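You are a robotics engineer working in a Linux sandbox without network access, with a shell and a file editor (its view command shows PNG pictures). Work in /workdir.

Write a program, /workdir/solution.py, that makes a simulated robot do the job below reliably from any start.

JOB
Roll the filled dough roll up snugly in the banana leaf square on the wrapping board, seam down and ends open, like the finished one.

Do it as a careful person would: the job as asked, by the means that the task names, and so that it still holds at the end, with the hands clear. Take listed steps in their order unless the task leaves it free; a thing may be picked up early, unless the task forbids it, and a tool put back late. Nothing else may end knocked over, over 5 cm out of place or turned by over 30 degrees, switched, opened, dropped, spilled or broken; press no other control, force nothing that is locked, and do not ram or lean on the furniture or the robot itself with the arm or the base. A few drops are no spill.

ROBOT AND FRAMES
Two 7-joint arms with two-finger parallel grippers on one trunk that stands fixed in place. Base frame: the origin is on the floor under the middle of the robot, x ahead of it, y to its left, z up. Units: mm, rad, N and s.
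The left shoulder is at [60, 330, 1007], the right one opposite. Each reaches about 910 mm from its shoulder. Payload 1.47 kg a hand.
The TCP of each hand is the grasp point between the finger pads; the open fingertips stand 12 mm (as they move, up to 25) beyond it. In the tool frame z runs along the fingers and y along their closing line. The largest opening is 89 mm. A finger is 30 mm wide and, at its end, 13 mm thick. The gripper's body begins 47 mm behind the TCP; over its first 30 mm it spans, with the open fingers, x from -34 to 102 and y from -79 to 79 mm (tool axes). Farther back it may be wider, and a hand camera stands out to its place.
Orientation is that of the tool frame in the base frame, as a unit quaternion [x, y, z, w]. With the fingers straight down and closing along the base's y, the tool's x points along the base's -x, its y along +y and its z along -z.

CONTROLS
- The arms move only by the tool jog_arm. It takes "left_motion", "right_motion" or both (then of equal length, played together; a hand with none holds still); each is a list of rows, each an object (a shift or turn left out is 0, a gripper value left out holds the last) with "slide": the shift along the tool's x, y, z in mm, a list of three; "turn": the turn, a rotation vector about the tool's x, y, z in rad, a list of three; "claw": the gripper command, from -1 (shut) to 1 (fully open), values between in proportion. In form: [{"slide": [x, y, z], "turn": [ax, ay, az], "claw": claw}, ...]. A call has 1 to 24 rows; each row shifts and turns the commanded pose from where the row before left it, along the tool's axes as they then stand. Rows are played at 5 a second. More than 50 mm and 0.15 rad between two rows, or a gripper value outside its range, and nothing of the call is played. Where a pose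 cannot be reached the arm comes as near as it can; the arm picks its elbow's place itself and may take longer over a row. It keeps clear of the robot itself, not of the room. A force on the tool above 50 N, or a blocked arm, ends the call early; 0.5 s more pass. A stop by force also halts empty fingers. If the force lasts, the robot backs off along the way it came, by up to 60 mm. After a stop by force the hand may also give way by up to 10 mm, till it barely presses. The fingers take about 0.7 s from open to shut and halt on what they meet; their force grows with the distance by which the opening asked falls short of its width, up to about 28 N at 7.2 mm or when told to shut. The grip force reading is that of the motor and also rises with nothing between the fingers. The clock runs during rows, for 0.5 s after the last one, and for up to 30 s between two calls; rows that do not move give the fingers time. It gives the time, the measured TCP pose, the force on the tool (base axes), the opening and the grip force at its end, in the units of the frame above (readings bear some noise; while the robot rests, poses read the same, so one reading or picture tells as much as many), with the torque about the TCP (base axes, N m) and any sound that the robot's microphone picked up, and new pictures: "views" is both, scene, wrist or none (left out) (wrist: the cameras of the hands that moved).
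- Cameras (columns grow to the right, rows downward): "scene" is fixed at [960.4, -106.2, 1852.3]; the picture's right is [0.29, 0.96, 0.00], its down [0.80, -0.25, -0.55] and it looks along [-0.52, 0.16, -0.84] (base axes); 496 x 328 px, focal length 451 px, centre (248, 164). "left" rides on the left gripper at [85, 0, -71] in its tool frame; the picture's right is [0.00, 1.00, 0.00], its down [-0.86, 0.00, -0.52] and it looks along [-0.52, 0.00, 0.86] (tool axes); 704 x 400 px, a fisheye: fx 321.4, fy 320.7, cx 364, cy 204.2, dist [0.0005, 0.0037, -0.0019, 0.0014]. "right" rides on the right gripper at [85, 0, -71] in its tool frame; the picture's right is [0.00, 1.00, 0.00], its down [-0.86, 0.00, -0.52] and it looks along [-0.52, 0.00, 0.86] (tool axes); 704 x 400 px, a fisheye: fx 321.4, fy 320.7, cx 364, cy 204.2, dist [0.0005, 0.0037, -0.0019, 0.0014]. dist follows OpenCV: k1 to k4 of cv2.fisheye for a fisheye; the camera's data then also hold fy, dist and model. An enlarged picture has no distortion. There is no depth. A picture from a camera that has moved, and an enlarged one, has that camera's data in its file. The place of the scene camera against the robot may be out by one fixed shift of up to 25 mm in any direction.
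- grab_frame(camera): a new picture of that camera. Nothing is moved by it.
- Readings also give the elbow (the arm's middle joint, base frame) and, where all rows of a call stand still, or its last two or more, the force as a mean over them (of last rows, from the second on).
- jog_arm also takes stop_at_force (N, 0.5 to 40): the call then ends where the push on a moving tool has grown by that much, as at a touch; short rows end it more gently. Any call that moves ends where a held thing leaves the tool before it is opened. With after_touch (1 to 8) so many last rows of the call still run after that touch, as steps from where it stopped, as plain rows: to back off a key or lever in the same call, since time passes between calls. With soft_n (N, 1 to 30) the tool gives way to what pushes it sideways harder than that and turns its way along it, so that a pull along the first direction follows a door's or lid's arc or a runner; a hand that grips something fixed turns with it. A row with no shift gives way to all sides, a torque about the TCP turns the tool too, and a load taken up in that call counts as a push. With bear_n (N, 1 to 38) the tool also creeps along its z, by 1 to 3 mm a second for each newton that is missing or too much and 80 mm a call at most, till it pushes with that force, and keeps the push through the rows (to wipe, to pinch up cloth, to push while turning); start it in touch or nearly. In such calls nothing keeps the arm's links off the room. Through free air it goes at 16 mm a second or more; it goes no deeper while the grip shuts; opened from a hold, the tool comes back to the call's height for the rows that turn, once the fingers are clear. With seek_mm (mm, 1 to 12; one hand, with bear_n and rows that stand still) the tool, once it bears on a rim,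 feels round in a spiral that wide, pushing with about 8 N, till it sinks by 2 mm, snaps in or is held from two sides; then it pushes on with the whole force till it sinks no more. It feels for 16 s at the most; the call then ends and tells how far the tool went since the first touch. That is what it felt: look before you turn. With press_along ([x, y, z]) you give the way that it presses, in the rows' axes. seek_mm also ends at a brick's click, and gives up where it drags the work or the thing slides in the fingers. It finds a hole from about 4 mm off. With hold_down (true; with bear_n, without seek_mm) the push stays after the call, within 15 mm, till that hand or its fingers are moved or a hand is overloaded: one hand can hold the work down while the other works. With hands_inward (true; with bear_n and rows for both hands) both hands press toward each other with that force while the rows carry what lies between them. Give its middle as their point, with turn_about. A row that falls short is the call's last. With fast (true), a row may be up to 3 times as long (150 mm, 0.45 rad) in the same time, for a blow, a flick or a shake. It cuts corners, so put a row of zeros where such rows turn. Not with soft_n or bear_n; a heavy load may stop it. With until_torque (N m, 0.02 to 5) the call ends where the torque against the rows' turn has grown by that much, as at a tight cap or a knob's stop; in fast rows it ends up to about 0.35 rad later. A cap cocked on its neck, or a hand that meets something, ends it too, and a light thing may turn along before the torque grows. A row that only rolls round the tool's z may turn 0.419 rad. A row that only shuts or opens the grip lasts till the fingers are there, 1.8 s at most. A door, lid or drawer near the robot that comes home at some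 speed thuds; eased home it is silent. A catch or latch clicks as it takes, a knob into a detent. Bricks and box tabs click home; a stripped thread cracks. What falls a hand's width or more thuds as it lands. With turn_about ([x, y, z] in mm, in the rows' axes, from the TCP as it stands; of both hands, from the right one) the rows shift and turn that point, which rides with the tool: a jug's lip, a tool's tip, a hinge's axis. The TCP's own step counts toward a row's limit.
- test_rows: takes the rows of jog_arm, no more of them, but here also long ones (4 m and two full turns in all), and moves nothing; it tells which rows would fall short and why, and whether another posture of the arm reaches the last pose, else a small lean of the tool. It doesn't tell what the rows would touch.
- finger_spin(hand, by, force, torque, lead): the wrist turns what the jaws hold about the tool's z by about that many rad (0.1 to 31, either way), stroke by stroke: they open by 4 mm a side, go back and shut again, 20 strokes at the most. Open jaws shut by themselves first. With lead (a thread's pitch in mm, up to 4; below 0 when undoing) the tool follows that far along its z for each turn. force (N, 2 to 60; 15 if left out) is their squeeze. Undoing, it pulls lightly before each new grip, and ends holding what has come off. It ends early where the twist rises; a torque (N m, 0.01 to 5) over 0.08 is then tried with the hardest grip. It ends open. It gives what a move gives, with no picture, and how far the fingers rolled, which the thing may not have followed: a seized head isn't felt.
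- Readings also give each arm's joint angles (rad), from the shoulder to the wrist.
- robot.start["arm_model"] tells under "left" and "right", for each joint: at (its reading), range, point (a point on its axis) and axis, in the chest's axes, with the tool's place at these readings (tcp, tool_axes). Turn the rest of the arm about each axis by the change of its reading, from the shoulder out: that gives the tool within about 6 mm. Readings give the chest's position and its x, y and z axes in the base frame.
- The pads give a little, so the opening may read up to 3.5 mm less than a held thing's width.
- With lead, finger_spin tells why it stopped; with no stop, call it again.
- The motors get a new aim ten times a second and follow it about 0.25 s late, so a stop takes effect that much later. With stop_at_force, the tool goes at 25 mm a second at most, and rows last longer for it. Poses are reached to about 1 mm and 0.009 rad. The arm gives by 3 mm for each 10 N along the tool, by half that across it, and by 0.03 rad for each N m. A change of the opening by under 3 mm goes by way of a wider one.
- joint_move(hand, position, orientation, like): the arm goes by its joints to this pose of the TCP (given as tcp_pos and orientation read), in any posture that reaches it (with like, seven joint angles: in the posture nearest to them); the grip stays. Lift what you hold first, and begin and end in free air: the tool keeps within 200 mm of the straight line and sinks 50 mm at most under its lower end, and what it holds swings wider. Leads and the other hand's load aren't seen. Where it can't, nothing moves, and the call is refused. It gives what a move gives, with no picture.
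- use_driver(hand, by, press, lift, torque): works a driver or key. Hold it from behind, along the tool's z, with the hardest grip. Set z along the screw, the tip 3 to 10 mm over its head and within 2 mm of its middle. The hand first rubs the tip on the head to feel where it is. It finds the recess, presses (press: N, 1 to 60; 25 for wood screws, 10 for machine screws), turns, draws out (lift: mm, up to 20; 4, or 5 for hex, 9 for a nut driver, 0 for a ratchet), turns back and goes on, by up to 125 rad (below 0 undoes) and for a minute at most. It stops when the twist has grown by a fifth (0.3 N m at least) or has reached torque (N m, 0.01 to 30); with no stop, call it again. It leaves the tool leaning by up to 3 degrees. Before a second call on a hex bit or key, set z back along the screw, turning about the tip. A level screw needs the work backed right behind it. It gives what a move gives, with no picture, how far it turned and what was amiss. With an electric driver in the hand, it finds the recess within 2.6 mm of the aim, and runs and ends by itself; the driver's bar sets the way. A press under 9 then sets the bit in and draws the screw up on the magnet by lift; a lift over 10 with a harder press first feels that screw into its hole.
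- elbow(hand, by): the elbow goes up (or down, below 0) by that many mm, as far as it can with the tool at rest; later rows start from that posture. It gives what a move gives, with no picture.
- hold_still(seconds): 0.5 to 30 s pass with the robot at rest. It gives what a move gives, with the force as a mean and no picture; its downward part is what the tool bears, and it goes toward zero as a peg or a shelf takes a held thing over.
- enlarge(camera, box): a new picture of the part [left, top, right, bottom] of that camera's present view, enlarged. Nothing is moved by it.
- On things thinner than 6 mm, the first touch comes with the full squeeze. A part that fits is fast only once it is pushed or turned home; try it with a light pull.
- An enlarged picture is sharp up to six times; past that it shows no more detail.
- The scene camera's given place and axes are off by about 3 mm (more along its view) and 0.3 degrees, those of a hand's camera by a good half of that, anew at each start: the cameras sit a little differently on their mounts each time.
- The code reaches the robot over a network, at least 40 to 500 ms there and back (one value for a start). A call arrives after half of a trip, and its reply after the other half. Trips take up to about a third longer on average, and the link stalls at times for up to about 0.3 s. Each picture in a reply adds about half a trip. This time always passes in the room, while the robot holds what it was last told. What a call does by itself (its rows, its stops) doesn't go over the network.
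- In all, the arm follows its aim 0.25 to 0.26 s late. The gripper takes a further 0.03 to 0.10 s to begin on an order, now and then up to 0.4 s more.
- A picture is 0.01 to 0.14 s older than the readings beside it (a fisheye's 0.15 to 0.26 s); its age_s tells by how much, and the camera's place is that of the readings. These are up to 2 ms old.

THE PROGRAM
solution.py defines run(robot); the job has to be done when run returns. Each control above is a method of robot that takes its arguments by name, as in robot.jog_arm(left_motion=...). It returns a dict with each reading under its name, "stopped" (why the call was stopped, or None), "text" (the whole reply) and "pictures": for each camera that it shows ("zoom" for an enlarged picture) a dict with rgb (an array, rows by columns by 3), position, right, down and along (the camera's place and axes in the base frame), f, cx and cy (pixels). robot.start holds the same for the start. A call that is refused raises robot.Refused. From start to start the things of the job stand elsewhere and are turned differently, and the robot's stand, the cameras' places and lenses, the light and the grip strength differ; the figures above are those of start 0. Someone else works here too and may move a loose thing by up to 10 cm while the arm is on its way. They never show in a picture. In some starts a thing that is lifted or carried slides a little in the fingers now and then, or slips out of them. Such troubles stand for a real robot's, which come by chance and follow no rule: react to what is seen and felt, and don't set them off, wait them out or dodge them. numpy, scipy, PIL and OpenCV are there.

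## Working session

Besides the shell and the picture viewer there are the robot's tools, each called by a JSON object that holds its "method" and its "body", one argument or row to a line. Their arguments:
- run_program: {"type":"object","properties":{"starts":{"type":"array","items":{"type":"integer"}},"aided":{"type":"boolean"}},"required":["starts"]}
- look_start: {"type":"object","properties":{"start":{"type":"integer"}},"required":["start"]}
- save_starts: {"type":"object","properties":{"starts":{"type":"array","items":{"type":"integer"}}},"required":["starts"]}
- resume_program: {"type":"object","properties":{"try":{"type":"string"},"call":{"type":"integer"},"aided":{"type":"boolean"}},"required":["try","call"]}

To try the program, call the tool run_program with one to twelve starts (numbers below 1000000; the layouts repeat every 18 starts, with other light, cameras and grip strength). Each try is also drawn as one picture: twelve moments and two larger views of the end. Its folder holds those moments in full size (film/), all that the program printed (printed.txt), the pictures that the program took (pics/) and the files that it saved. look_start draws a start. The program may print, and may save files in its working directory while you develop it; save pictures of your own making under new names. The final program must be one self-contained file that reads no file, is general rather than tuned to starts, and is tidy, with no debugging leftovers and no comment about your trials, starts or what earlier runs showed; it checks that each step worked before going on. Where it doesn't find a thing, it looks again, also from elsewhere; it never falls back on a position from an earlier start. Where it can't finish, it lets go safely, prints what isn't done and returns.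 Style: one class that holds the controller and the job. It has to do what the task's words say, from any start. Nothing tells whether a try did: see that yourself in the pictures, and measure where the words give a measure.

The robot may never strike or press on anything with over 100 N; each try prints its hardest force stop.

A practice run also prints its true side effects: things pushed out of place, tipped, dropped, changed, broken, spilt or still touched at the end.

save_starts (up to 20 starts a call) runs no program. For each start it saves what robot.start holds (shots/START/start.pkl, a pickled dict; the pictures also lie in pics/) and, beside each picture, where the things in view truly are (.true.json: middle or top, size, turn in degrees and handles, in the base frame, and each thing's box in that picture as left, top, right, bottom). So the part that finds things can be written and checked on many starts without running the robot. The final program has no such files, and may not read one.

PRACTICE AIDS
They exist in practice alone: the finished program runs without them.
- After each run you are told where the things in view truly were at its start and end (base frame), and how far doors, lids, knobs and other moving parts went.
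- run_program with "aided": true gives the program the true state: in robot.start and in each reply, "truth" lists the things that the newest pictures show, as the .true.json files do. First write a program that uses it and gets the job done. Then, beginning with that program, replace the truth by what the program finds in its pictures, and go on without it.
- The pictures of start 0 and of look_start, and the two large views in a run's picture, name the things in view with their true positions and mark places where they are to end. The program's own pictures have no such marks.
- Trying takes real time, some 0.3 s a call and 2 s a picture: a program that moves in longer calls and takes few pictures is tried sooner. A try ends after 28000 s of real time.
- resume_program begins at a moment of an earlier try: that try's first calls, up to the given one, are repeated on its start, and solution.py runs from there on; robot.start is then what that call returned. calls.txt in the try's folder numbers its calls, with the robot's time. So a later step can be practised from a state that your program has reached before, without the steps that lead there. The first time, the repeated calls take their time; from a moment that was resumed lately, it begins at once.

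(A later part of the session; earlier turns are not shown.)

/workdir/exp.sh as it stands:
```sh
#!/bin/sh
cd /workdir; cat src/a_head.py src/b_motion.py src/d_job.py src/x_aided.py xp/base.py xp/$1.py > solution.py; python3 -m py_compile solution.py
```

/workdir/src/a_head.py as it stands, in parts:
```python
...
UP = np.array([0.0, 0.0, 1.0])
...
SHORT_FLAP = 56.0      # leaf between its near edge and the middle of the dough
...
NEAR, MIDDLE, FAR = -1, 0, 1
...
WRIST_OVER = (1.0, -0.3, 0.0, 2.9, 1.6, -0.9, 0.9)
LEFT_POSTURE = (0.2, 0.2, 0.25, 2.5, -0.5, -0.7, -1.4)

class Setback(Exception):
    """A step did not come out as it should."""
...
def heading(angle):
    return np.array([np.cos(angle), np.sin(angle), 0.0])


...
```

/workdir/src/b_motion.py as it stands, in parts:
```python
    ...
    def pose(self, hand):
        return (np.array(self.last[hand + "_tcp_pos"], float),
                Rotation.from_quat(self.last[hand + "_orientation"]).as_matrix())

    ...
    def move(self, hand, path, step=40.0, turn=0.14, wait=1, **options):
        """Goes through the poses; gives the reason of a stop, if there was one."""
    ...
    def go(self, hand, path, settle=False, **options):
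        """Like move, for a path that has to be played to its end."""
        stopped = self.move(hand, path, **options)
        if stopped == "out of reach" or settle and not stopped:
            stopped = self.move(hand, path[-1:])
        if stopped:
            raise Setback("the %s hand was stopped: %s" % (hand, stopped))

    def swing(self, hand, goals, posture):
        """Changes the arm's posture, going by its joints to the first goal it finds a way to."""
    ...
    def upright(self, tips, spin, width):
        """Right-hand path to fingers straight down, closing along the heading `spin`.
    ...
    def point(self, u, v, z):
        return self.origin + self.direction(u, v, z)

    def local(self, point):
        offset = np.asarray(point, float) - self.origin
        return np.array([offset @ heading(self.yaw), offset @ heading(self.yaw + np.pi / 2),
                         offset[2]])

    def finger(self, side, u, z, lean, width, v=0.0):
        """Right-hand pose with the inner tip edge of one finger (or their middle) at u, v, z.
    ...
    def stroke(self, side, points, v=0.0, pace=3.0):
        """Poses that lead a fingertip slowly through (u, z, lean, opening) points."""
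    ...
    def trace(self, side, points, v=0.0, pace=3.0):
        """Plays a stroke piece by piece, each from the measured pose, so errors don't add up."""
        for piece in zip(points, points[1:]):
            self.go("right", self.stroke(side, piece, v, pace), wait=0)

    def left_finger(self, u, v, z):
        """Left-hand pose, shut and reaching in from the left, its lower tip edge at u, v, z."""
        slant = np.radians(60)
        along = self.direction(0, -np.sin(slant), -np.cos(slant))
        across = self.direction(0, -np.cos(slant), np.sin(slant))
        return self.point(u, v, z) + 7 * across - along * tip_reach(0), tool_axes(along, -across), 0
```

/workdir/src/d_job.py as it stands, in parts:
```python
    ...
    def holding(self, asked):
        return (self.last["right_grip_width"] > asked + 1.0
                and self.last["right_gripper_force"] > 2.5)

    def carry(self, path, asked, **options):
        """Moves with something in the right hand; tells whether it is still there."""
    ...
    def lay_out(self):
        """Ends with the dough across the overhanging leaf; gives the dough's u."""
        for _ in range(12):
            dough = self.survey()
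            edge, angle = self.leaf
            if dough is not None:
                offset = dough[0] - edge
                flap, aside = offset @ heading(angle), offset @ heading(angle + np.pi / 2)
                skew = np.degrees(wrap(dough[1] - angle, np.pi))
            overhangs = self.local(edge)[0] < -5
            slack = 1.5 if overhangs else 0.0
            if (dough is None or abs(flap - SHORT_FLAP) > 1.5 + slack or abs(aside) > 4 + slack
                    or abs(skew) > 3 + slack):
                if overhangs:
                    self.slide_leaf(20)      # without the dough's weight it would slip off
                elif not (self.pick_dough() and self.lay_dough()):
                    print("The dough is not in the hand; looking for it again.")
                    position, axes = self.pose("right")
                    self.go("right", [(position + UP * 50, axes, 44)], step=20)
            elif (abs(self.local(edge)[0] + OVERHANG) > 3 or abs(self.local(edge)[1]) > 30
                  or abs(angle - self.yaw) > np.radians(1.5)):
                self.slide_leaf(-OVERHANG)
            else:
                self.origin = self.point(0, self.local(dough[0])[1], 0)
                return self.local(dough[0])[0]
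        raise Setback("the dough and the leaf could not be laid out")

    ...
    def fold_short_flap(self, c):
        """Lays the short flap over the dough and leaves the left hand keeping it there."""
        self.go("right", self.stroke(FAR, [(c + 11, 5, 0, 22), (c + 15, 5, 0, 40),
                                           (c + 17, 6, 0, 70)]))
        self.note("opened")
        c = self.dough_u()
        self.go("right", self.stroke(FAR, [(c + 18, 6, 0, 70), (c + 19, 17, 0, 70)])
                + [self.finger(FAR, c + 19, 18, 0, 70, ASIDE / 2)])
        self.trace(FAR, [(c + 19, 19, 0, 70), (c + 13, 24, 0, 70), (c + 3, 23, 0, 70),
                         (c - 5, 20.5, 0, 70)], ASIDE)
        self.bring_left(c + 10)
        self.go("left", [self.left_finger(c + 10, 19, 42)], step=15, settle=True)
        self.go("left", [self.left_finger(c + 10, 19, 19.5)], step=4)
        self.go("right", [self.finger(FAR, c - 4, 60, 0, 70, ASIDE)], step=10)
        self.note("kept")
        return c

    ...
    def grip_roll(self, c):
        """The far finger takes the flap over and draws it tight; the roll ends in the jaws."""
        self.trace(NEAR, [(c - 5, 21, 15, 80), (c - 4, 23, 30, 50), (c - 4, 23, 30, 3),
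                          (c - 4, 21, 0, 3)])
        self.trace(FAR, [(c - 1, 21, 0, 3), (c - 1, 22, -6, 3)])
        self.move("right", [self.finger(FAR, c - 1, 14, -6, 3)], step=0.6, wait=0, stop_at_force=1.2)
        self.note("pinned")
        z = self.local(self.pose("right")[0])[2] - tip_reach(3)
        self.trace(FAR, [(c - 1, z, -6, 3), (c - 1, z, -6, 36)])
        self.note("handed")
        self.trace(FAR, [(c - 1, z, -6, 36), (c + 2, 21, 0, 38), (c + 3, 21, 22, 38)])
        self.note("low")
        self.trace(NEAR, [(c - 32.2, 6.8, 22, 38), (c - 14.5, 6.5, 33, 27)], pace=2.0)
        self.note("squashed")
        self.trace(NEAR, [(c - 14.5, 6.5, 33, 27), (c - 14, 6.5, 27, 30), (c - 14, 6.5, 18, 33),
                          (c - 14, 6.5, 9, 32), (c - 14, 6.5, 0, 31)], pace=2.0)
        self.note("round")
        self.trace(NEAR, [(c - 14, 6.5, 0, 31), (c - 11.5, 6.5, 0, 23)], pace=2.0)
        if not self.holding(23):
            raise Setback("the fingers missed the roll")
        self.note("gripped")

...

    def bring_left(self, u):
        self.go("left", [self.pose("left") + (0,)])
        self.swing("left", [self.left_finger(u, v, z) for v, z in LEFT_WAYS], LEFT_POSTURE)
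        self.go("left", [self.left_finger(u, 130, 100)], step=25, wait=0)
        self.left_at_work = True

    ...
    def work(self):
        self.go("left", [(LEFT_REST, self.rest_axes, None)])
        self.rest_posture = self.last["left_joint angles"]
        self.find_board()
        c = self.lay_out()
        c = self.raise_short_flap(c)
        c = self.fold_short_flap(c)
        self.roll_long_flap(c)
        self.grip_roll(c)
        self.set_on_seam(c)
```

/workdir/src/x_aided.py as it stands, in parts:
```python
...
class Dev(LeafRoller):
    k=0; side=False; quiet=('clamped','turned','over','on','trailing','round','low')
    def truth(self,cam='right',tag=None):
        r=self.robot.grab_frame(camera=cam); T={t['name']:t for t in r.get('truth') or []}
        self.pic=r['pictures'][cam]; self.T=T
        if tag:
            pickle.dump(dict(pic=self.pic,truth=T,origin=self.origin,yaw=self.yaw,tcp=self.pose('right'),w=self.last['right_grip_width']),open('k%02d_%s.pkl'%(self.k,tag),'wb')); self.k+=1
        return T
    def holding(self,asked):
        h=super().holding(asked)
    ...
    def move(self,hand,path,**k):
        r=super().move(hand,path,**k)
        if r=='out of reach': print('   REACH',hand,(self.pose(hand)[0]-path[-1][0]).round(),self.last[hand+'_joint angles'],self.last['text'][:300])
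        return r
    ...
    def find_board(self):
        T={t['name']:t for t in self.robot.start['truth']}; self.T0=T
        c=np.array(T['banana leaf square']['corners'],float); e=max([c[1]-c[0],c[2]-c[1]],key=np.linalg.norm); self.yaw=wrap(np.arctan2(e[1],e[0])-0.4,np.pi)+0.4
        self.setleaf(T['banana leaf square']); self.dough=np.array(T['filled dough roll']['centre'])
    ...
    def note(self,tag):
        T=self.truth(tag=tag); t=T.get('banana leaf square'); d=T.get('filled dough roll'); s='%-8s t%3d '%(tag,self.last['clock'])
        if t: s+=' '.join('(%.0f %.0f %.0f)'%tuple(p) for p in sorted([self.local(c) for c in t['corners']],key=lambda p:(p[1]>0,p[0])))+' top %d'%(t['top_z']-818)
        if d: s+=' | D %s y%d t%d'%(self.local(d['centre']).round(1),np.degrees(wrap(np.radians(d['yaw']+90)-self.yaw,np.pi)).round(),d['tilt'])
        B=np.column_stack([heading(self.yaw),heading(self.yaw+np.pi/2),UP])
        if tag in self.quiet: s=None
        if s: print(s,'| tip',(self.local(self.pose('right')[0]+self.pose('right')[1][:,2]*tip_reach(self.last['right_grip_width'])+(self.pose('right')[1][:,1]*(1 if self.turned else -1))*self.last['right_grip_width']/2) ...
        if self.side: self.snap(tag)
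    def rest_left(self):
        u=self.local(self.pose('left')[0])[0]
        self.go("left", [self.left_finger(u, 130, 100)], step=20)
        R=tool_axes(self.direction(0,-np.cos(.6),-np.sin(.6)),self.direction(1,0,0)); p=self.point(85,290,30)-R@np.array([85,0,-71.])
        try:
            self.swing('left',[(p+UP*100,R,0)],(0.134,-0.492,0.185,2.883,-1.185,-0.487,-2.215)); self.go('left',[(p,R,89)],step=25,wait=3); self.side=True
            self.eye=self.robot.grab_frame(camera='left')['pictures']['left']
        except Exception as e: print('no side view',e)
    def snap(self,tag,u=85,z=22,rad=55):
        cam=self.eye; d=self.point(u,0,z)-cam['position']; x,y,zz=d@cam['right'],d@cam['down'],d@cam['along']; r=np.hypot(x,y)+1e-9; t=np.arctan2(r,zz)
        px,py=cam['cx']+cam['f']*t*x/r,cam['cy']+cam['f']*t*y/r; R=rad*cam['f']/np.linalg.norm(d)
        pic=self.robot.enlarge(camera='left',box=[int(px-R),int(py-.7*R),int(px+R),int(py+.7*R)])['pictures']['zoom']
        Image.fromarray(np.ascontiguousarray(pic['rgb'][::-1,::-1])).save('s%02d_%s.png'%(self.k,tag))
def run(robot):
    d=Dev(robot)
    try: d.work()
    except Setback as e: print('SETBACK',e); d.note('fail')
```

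View /workdir/m.png

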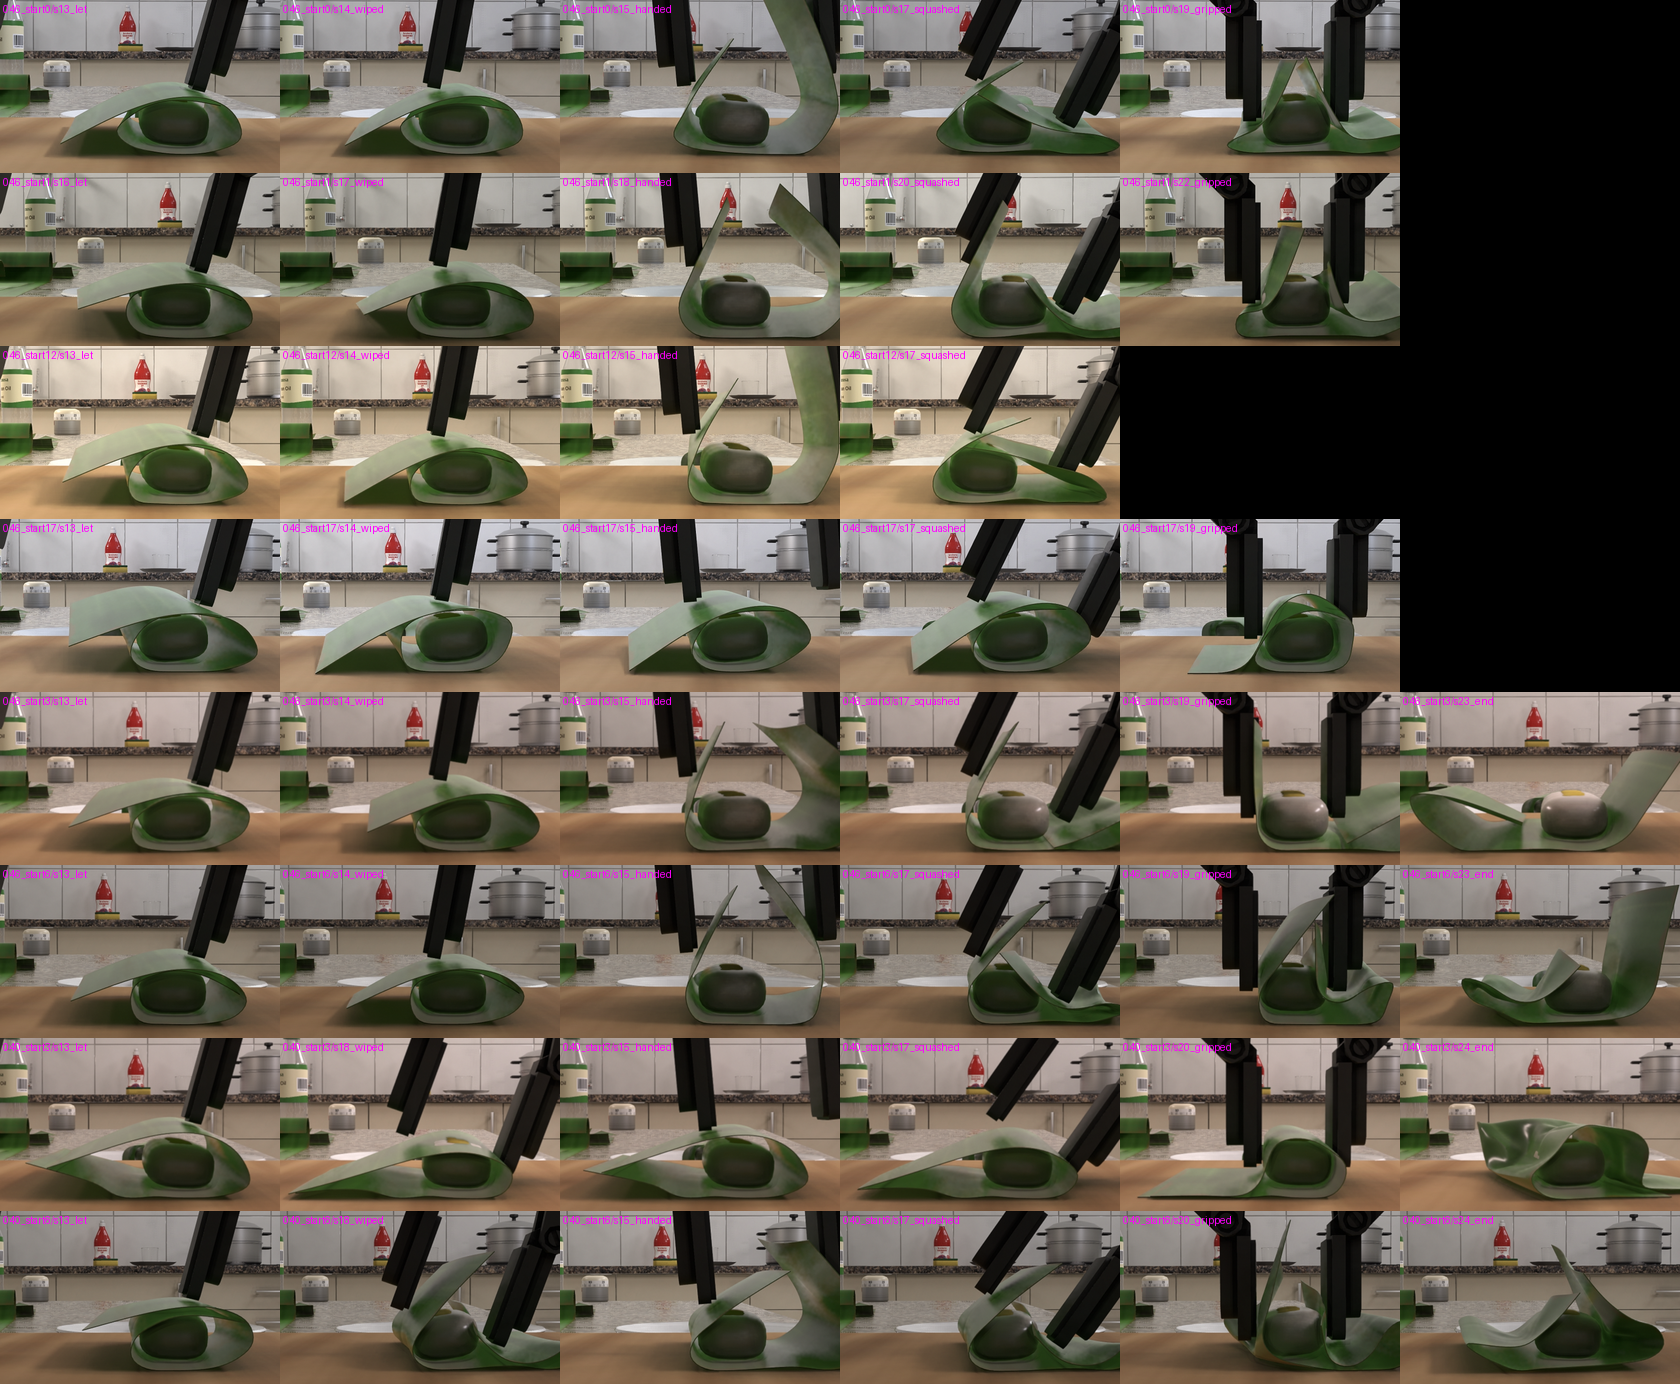

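```bash
cd /workdir && cut -c1-420 runs/047_start7/printed.txt | head; cut -c1-300 runs/047_start0/printed.txt | head -12; cat kin.py | head -60; python3 - <<'E'
import pickle
for s in range(18):
    S=pickle.load(open(f'/workdir/shots/{s}/start.pkl','rb'))
    print(s,S['left_tcp_pos'],S['right_tcp_pos'],S['right_joint angles'],S['chest position'])
print([ (j['range']) for j in S['arm_model']['right']['joints']] if 'joints' in S['arm_model']['right'] else S['arm_model']['right'])
E
```

```text
   REACH right [  7. -20.   3.] [3.063, -1.159, -1.628, 1.408, -1.155, 1.585, -1.091] clock: 7.3
left_tcp_pos: [329.8, 521.5, 1149.8]
left_orientation: [0.0, 1.0, 0.0, 0.0]
left_ft_force: [-0.4, -0.6, 0.5]
left_moment: [-0.03, -0.02, 0.02]
left_grip_width: 88.6
left_gripper_force: 0.1
left_joint angles: [0.838, -0.89, -0.756, 1.892, -0.602, 1.915, -3.068]
left_elbow: [-47.3, 506.4, 1
   REACH right [  8. -19.   3.] [3.067, -1.157, -1.632, 1.401, -1.154, 1.585, -1.094] clock: 8.1
   REACH right [  2.  -5. -17.] [1.192, 1.007, -0.436, 0.859, 0.363, 1.342, -0.211] clock: 20.1
left_tcp_pos: [331.1, 520.6, 1149.3]
left_orientation: [0.0, 1.0, 0.0, 0.0]
left_ft_force: [0.6, -1.1, -0.4]
left_moment: [0.01, 0.01, 0.01]
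left_grip_width: 89.0
left_gripper_force: 0.0
left_joint angles: [0.941, -0.96, -0.761, 1.881, -0.66, 1.97, -2.995]
left_elbow: [-37.6, 527.7, 1207
   hold? False 22 22.6 0.0 None t 20.1
The dough is not in the hand; looking for it again.
survey leaf [17.  -0.4  0. ] 0.4 dough [75.2  1.4  9. ] 0
import numpy as np, pickle, json
from scipy.spatial.transform import Rotation as Rot
from lib import frame,unit,UP,tip
def rodr(a,t):
    K=np.array([[0,-a[2],a[1]],[a[2],0,-a[0]],[-a[1],a[0],0]]); return np.eye(3)+np.sin(t)*K+(1-np.cos(t))*K@K
class Arm:
    def __init__(s,st,h):
        m=st['arm_model'][h]; s.q0=np.array(m['at']); s.rng=np.array(m['range']); c=np.array(st['chest position'])
        s.pt=np.array(m['point'])+c; s.ax=np.array([unit(a) for a in m['axis']]); s.tcp=np.array(m['tcp'])+c; s.R=np.array(m['tool_axes']).T
    def fk(s,q):
        R=np.eye(3); t=np.zeros(3); P=[];A=[]
        for i in range(7):
            P.append(R@s.pt[i]+t); A.append(R@s.ax[i]); r=rodr(s.ax[i],q[i]-s.q0[i]); t=R@(s.pt[i]-r@s.pt[i])+t; R=R@r
        return R@s.tcp+t,R@s.R,np.array(P),np.array(A)
    def ik(s,p,R,q=None,n=80):
        q=(s.q0 if q is None else q).copy()
        for _ in range(n):
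            x,X,P,A=s.fk(q); e=np.r_[p-x,200*Rot.from_matrix(R@X.T).as_rotvec()]
            if np.linalg.norm(e)<.3: break
            J=np.vstack([np.cross(A,x-P).T,200*A.T]); d=J.T@np.linalg.solve(J@J.T+100*np.eye(6),e)
            q=q+d*min(1,.3/np.abs(d).max()); q[:6]=np.clip(q[:6],s.rng[:6,0],s.rng[:6,1])
        return q,np.linalg.norm(e)
def layout(s):
    th={}
    for c in ['scene','left','right']:
        for t in json.load(open(f'shots/{s}/pics/000_{c}.true.json'))['things']: th[t['name']]=t
    c=np.array(th['banana leaf square']['corners']); u=max([c[1]-c[0],c[2]-c[1]],key=np.linalg.norm); u=unit(u)*np.sign(u[0])
    return th,c.mean(0)-75*u,u,np.cross(UP,u),pickle.load(open(f'shots/{s}/start.pkl','rb'))
if __name__=='__main__':
    for s in range(18):
        th,o,u,v,st=layout(s); out='%2d '%s
        for h in ('right','left'):
            a=Arm(st,h)
            for psi in ((0,) if h=='right' else (0,25)):
              for uu in (0,50,90):
                ok=[]
                for sg in (1,-1):
                    q=None; last=None
                    for t in ([-30,-25,-20,-15,-10,-5]+list(range(0,65,5)) if sg>0 else range(0,-65,-5)):
                        T=Rot.from_rotvec(v*np.radians(t)).as_matrix()@Rot.from_rotvec(-u*np.radians(psi)).as_matrix()
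                        R=T@frame(-UP,u); q,e=a.ik(o+uu*u+UP*10-R[:,2]*25,R,q)
                        if e<1 and q[3]>0.55: last=t
                        elif last is not None: break
                    ok.append(last)
                out+=' %s%d/%d:%s..%s'%(h[0],psi,uu,ok[1],ok[0])
              out+=' |'
        print(out, 'tub',np.round([(np.array(th['starch tub lid']['centre'])-o)@x for x in (u,v)]))
0 [399.4, 233.8, 1108.1] [371.2, -124.0, 1098.0] [0.981, -0.372, -0.316, 2.014, -0.115, 1.484, -2.445] [-0.1, -0.0, 1007.1]
1 [400.5, 231.6, 1058.7] [440.4, -141.4, 1048.7] [1.323, -0.269, -0.763, 2.004, -0.19, 1.339, -2.519] [0.2, 0.2, 1007.0]
2 [380.4, 92.9, 1138.3] [429.4, -296.9, 1092.9] [1.417, -0.744, -0.883, 2.0, -0.552, 1.655, -2.508] [0.2, -0.2, 1007.0]
3 [369.1, 131.0, 1133.1] [433.7, -161.6, 1055.4] [1.627, -0.489, -0.969, 2.016, -0.401, 1.429, -2.363] [0.1, -0.1, 1006.9]
4 [345.4, 184.3, 1109.8] [364.1, -144.4, 1120.4] [1.049, -0.431, -0.374, 1.984, -0.154, 1.562, -2.435] [-0.0, -0.2, 1007.0]
5 [370.3, 126.8, 1095.7] [338.1, -198.0, 1129.4] [1.178, -0.646, -0.468, 2.063, -0.276, 1.667, -2.374] [-0.1, -0.1, 1007.1]
6 [361.0, 151.5, 1101.9] [433.2, -162.8, 1063.1] [1.625, -0.489, -0.96, 1.997, -0.398, 1.45, -2.367] [0.1, 0.0, 1006.9]
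7 [428.5, 174.2, 1067.5] [426.2, -180.3, 1075.8] [1.588, -0.55, -0.913, 1.998, -0.428, 1.508, -2.36] [-0.0, 0.1, 1006.9]
8 [362.5, 148.1, 1140.3] [326.9, -215.5, 1128.4] [1.105, -0.696, -0.428, 2.105, -0.271, 1.684, -2.403] [0.2, -0.1, 1007.0]
9 [446.1, 123.9, 1044.5] [409.2, -215.8, 1050.3] [1.539, -0.723, -0.885, 2.142, -0.539, 1.518, -2.311] [-0.0, -0.1, 1007.2]
10 [381.2, 90.5, 1134.7] [341.6, -191.5, 1112.2] [1.101, -0.618, -0.431, 2.114, -0.244, 1.602, -2.407] [-0.1, -0.3, 1006.9]
11 [434.0, 160.7, 1054.6] [355.5, -164.1, 1143.5] [1.073, -0.482, -0.393, 1.948, -0.18, 1.644, -2.435] [-0.1, 0.1, 1006.9]
12 [495.8, 269.7, 1041.8] [366.2, -139.0, 1101.4] [1.007, -0.421, -0.347, 2.037, -0.14, 1.504, -2.443] [-0.2, 0.0, 1007.0]
13 [381.4, 88.7, 1091.1] [336.4, -200.3, 1138.9] [1.178, -0.644, -0.463, 2.035, -0.274, 1.695, -2.375] [-0.1, -0.1, 1007.1]
14 [400.2, 232.7, 1100.0] [356.9, -161.2, 1111.2] [1.066, -0.499, -0.398, 2.053, -0.187, 1.555, -2.426] [-0.1, 0.2, 1007.1]
15 [457.8, 68.3, 1135.2] [343.4, -188.3, 1106.2] [1.134, -0.62, -0.454, 2.126, -0.258, 1.587, -2.389] [0.0, 0.1, 1006.9]
16 [411.8, 211.2, 1043.3] [359.1, -156.0, 1141.8] [1.065, -0.456, -0.386, 1.936, -0.168, 1.632, -2.436] [-0.0, -0.1, 1007.0]
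17 [332.7, 206.5, 1148.4] [452.3, -97.2, 1047.1] [0.464, -0.08, 0.068, 1.901, 0.005, 1.321, -2.611] [-0.2, 0.0, 1007.0]
{'at': [0.46426, -0.07994, 0.06859, 1.89997, 0.00559, 1.32087, -2.61119], 'range': [[-3.05433, 3.05433], [-2.02458, 2.05949], [-3.05433, 3.05433], [-0.05236, 3.15905], [-3.05433, 3.05433], [-1.65806, 3.10669], [-3.05433, 3.05433]], 'point': [[60.0, -330.0, 0.0], [60.0, -330.0, 0.0], [39.1, -340.5, 292.1], [84.2, -313.9, 296.2], [386.6, -135.7, 286.8], [386.6, -135.7, 286.8], [452.2, -97.2, 189.8]], 'axis': [[0.0, 0.0, 1.0], [-0.4477, 0.8942, 0.0], [-0.0713, -0.0357, 0.9968], [-0.5077, 0.8615, -0.0055], [0.8355, 0.4908, -0.2469], [-0.5065, 0.8622, 0.0], [0.0004, 0.0002, -1.0]], 'slides': [False, False, False, False, False, False, False], 'tcp': [452.2, -97.1, 40.0], 'tool_axes': [[-1.0, -0.0007, -0.0004], [-0.0007, 1.0, 0.0002], [0.0004, 0.0002, -1.0]]}
```

```bash
cd /workdir && cp src/d_job.py xp/d_job_047.py && python3 - <<'E'
import re,pickle
p='src/d_job.py'; s=open(p).read()
a=s.index('        self.trace(FAR, [(c - 1, z, -6, 36), (c + 2, 21, 0, 38)'); b=s.index('    def bring_left')
s=s[:a]+'''        self.trace(FAR, [(c - 1, z, -6, 36), (c + 2, 21, 0, 42), (c + 14, 21, 20, 42)])
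        self.note("low")
        self.trace(FAR, [(c + 14, 21, 20, 42), (c + 12.5, 17.5, 16, 42), (c + 11.5, 16.5, 24, SQUEEZE)],
                   pace=2.0)
        self.note("squashed")
        self.move("right", self.stroke(NEAR, [(c - 13, 5.5, 24, SQUEEZE), (c - 13, 6, 0, SQUEEZE)], pace=2.0)
                  + [self.finger(MIDDLE, c, 6, 0, 22)] * 3 + [self.finger(MIDDLE, c, 45, 0, 22)], step=10)
        if not self.holding(22):
            raise Setback("the fingers missed the roll")
        self.note("gripped")

    def set_on_seam(self, c):
        """The board's edge sweeps the free end under the roll, which is then set down on it."""
        def to(*places, step):
            if not self.carry([self.finger(MIDDLE, u, z, 0, 22) for u, z in places], 22, step=step):
                raise Setback("the roll slipped from the fingers")
        to((-50, 45), step=15)
        to((-48, 24), step=6)
        self.note("hanging")
        to((-28, 13), (-12, 10), step=4)
        self.note("trailing")
        to((15, 9), (c, 8), (c + 2, 6), step=5)
        self.note("down")
        self.go("right", [self.finger(MIDDLE, c + 2, 6, 0, 30), self.finger(MIDDLE, c + 2, 6, 0, 46)],
                wait=3)
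        self.go("right", [self.finger(MIDDLE, c + 2, 70, 0, 46)], step=8)
        self.note("end")

'''+s[b:]
s=s.replace('''        self.go("left", [self.left_finger(c + 10, 19, 19.5)], step=4)
''','''        self.go("left", [self.left_finger(c + 10, 19, 25)], step=5, wait=0)
        if self.move("left", [self.left_finger(c + 10, 19, 20)], step=1, stop_at_force=1.5):
            position, axes = self.pose("left")
            self.go("left", [(position + UP, axes, 0)])
''')
s=s.replace("abs(flap - SHORT_FLAP) > 1.5 + slack","abs(flap - SHORT_FLAP) > 2.5 + slack")
s=s.replace('''        self.find_board()
''','''        self.find_board()
        edge, angle = self.leaf
        self.swing("right", self.upright(edge + 60 * heading(angle) + UP * 190, self.yaw, 89)[-1:],
                   RIGHT_POSTURE)
''')
open(p,'w').write(s)
p='src/a_head.py'; s=open(p).read()
s=s.replace("LEFT_POSTURE =","RIGHT_POSTURE = (0.5, 0.0, 0.0, 1.9, 0.0, 1.4, -1.5)\nSQUEEZE = 27.0\nLEFT_POSTURE =")
open(p,'w').write(s)
L={s:pickle.load(open(f'shots/{s}/start.pkl','rb'))['left_tcp_pos'] for s in range(18)}
p='src/x_aided.py'; s=open(p).read()
s=s.replace("def run(robot):\n","STARTS=%r\ndef run(robot):\n    n=min(STARTS,key=lambda k:np.linalg.norm(np.array(STARTS[k])-robot.start['left_tcp_pos'])); globals().update(VARIANTS.get(n,{})); print('variant',VARIANTS.get(n))\n"%L)
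s=s.replace("quiet=('clamped','turned','over','on','trailing','round','low')","quiet=('clamped','turned','opened','over','on','trailing','round','low','handed','pinned','hanging','down')")
s=s.replace("self.last['text'][:300]","''")
s=s.replace("        if self.side: self.snap(tag)","        if self.side:\n            p=self.local(self.pose('right')[0]); self.snap(tag,*((p[0]+5,p[2]-25) if tag in ('gripped','hanging','trailing') else (self.c+8,20)))")
s=s.replace("p=self.point(85,290,30)","p=self.point(60,290,30)")
open(p,'w').write(s)
E
cat > build.sh <<'E'
#!/bin/bash
cd /workdir; cat src/a_head.py src/b_motion.py src/d_job.py src/x_aided.py src/x_var.py > solution.py; python3 -c "import ast;ast.parse(open('solution.py').read())"
E
cat > src/x_var.py <<'E'
VARIANTS={s:dict(SHORT_FLAP=a,SQUEEZE=w) for s,(a,w) in {1:(52,27),3:(55,27),6:(58,27),12:(61,27),10:(52,25.5),17:(55,25.5),7:(58,25.5),0:(55,26)}.items()}
E
./build.sh
```

```text
(no output)
```

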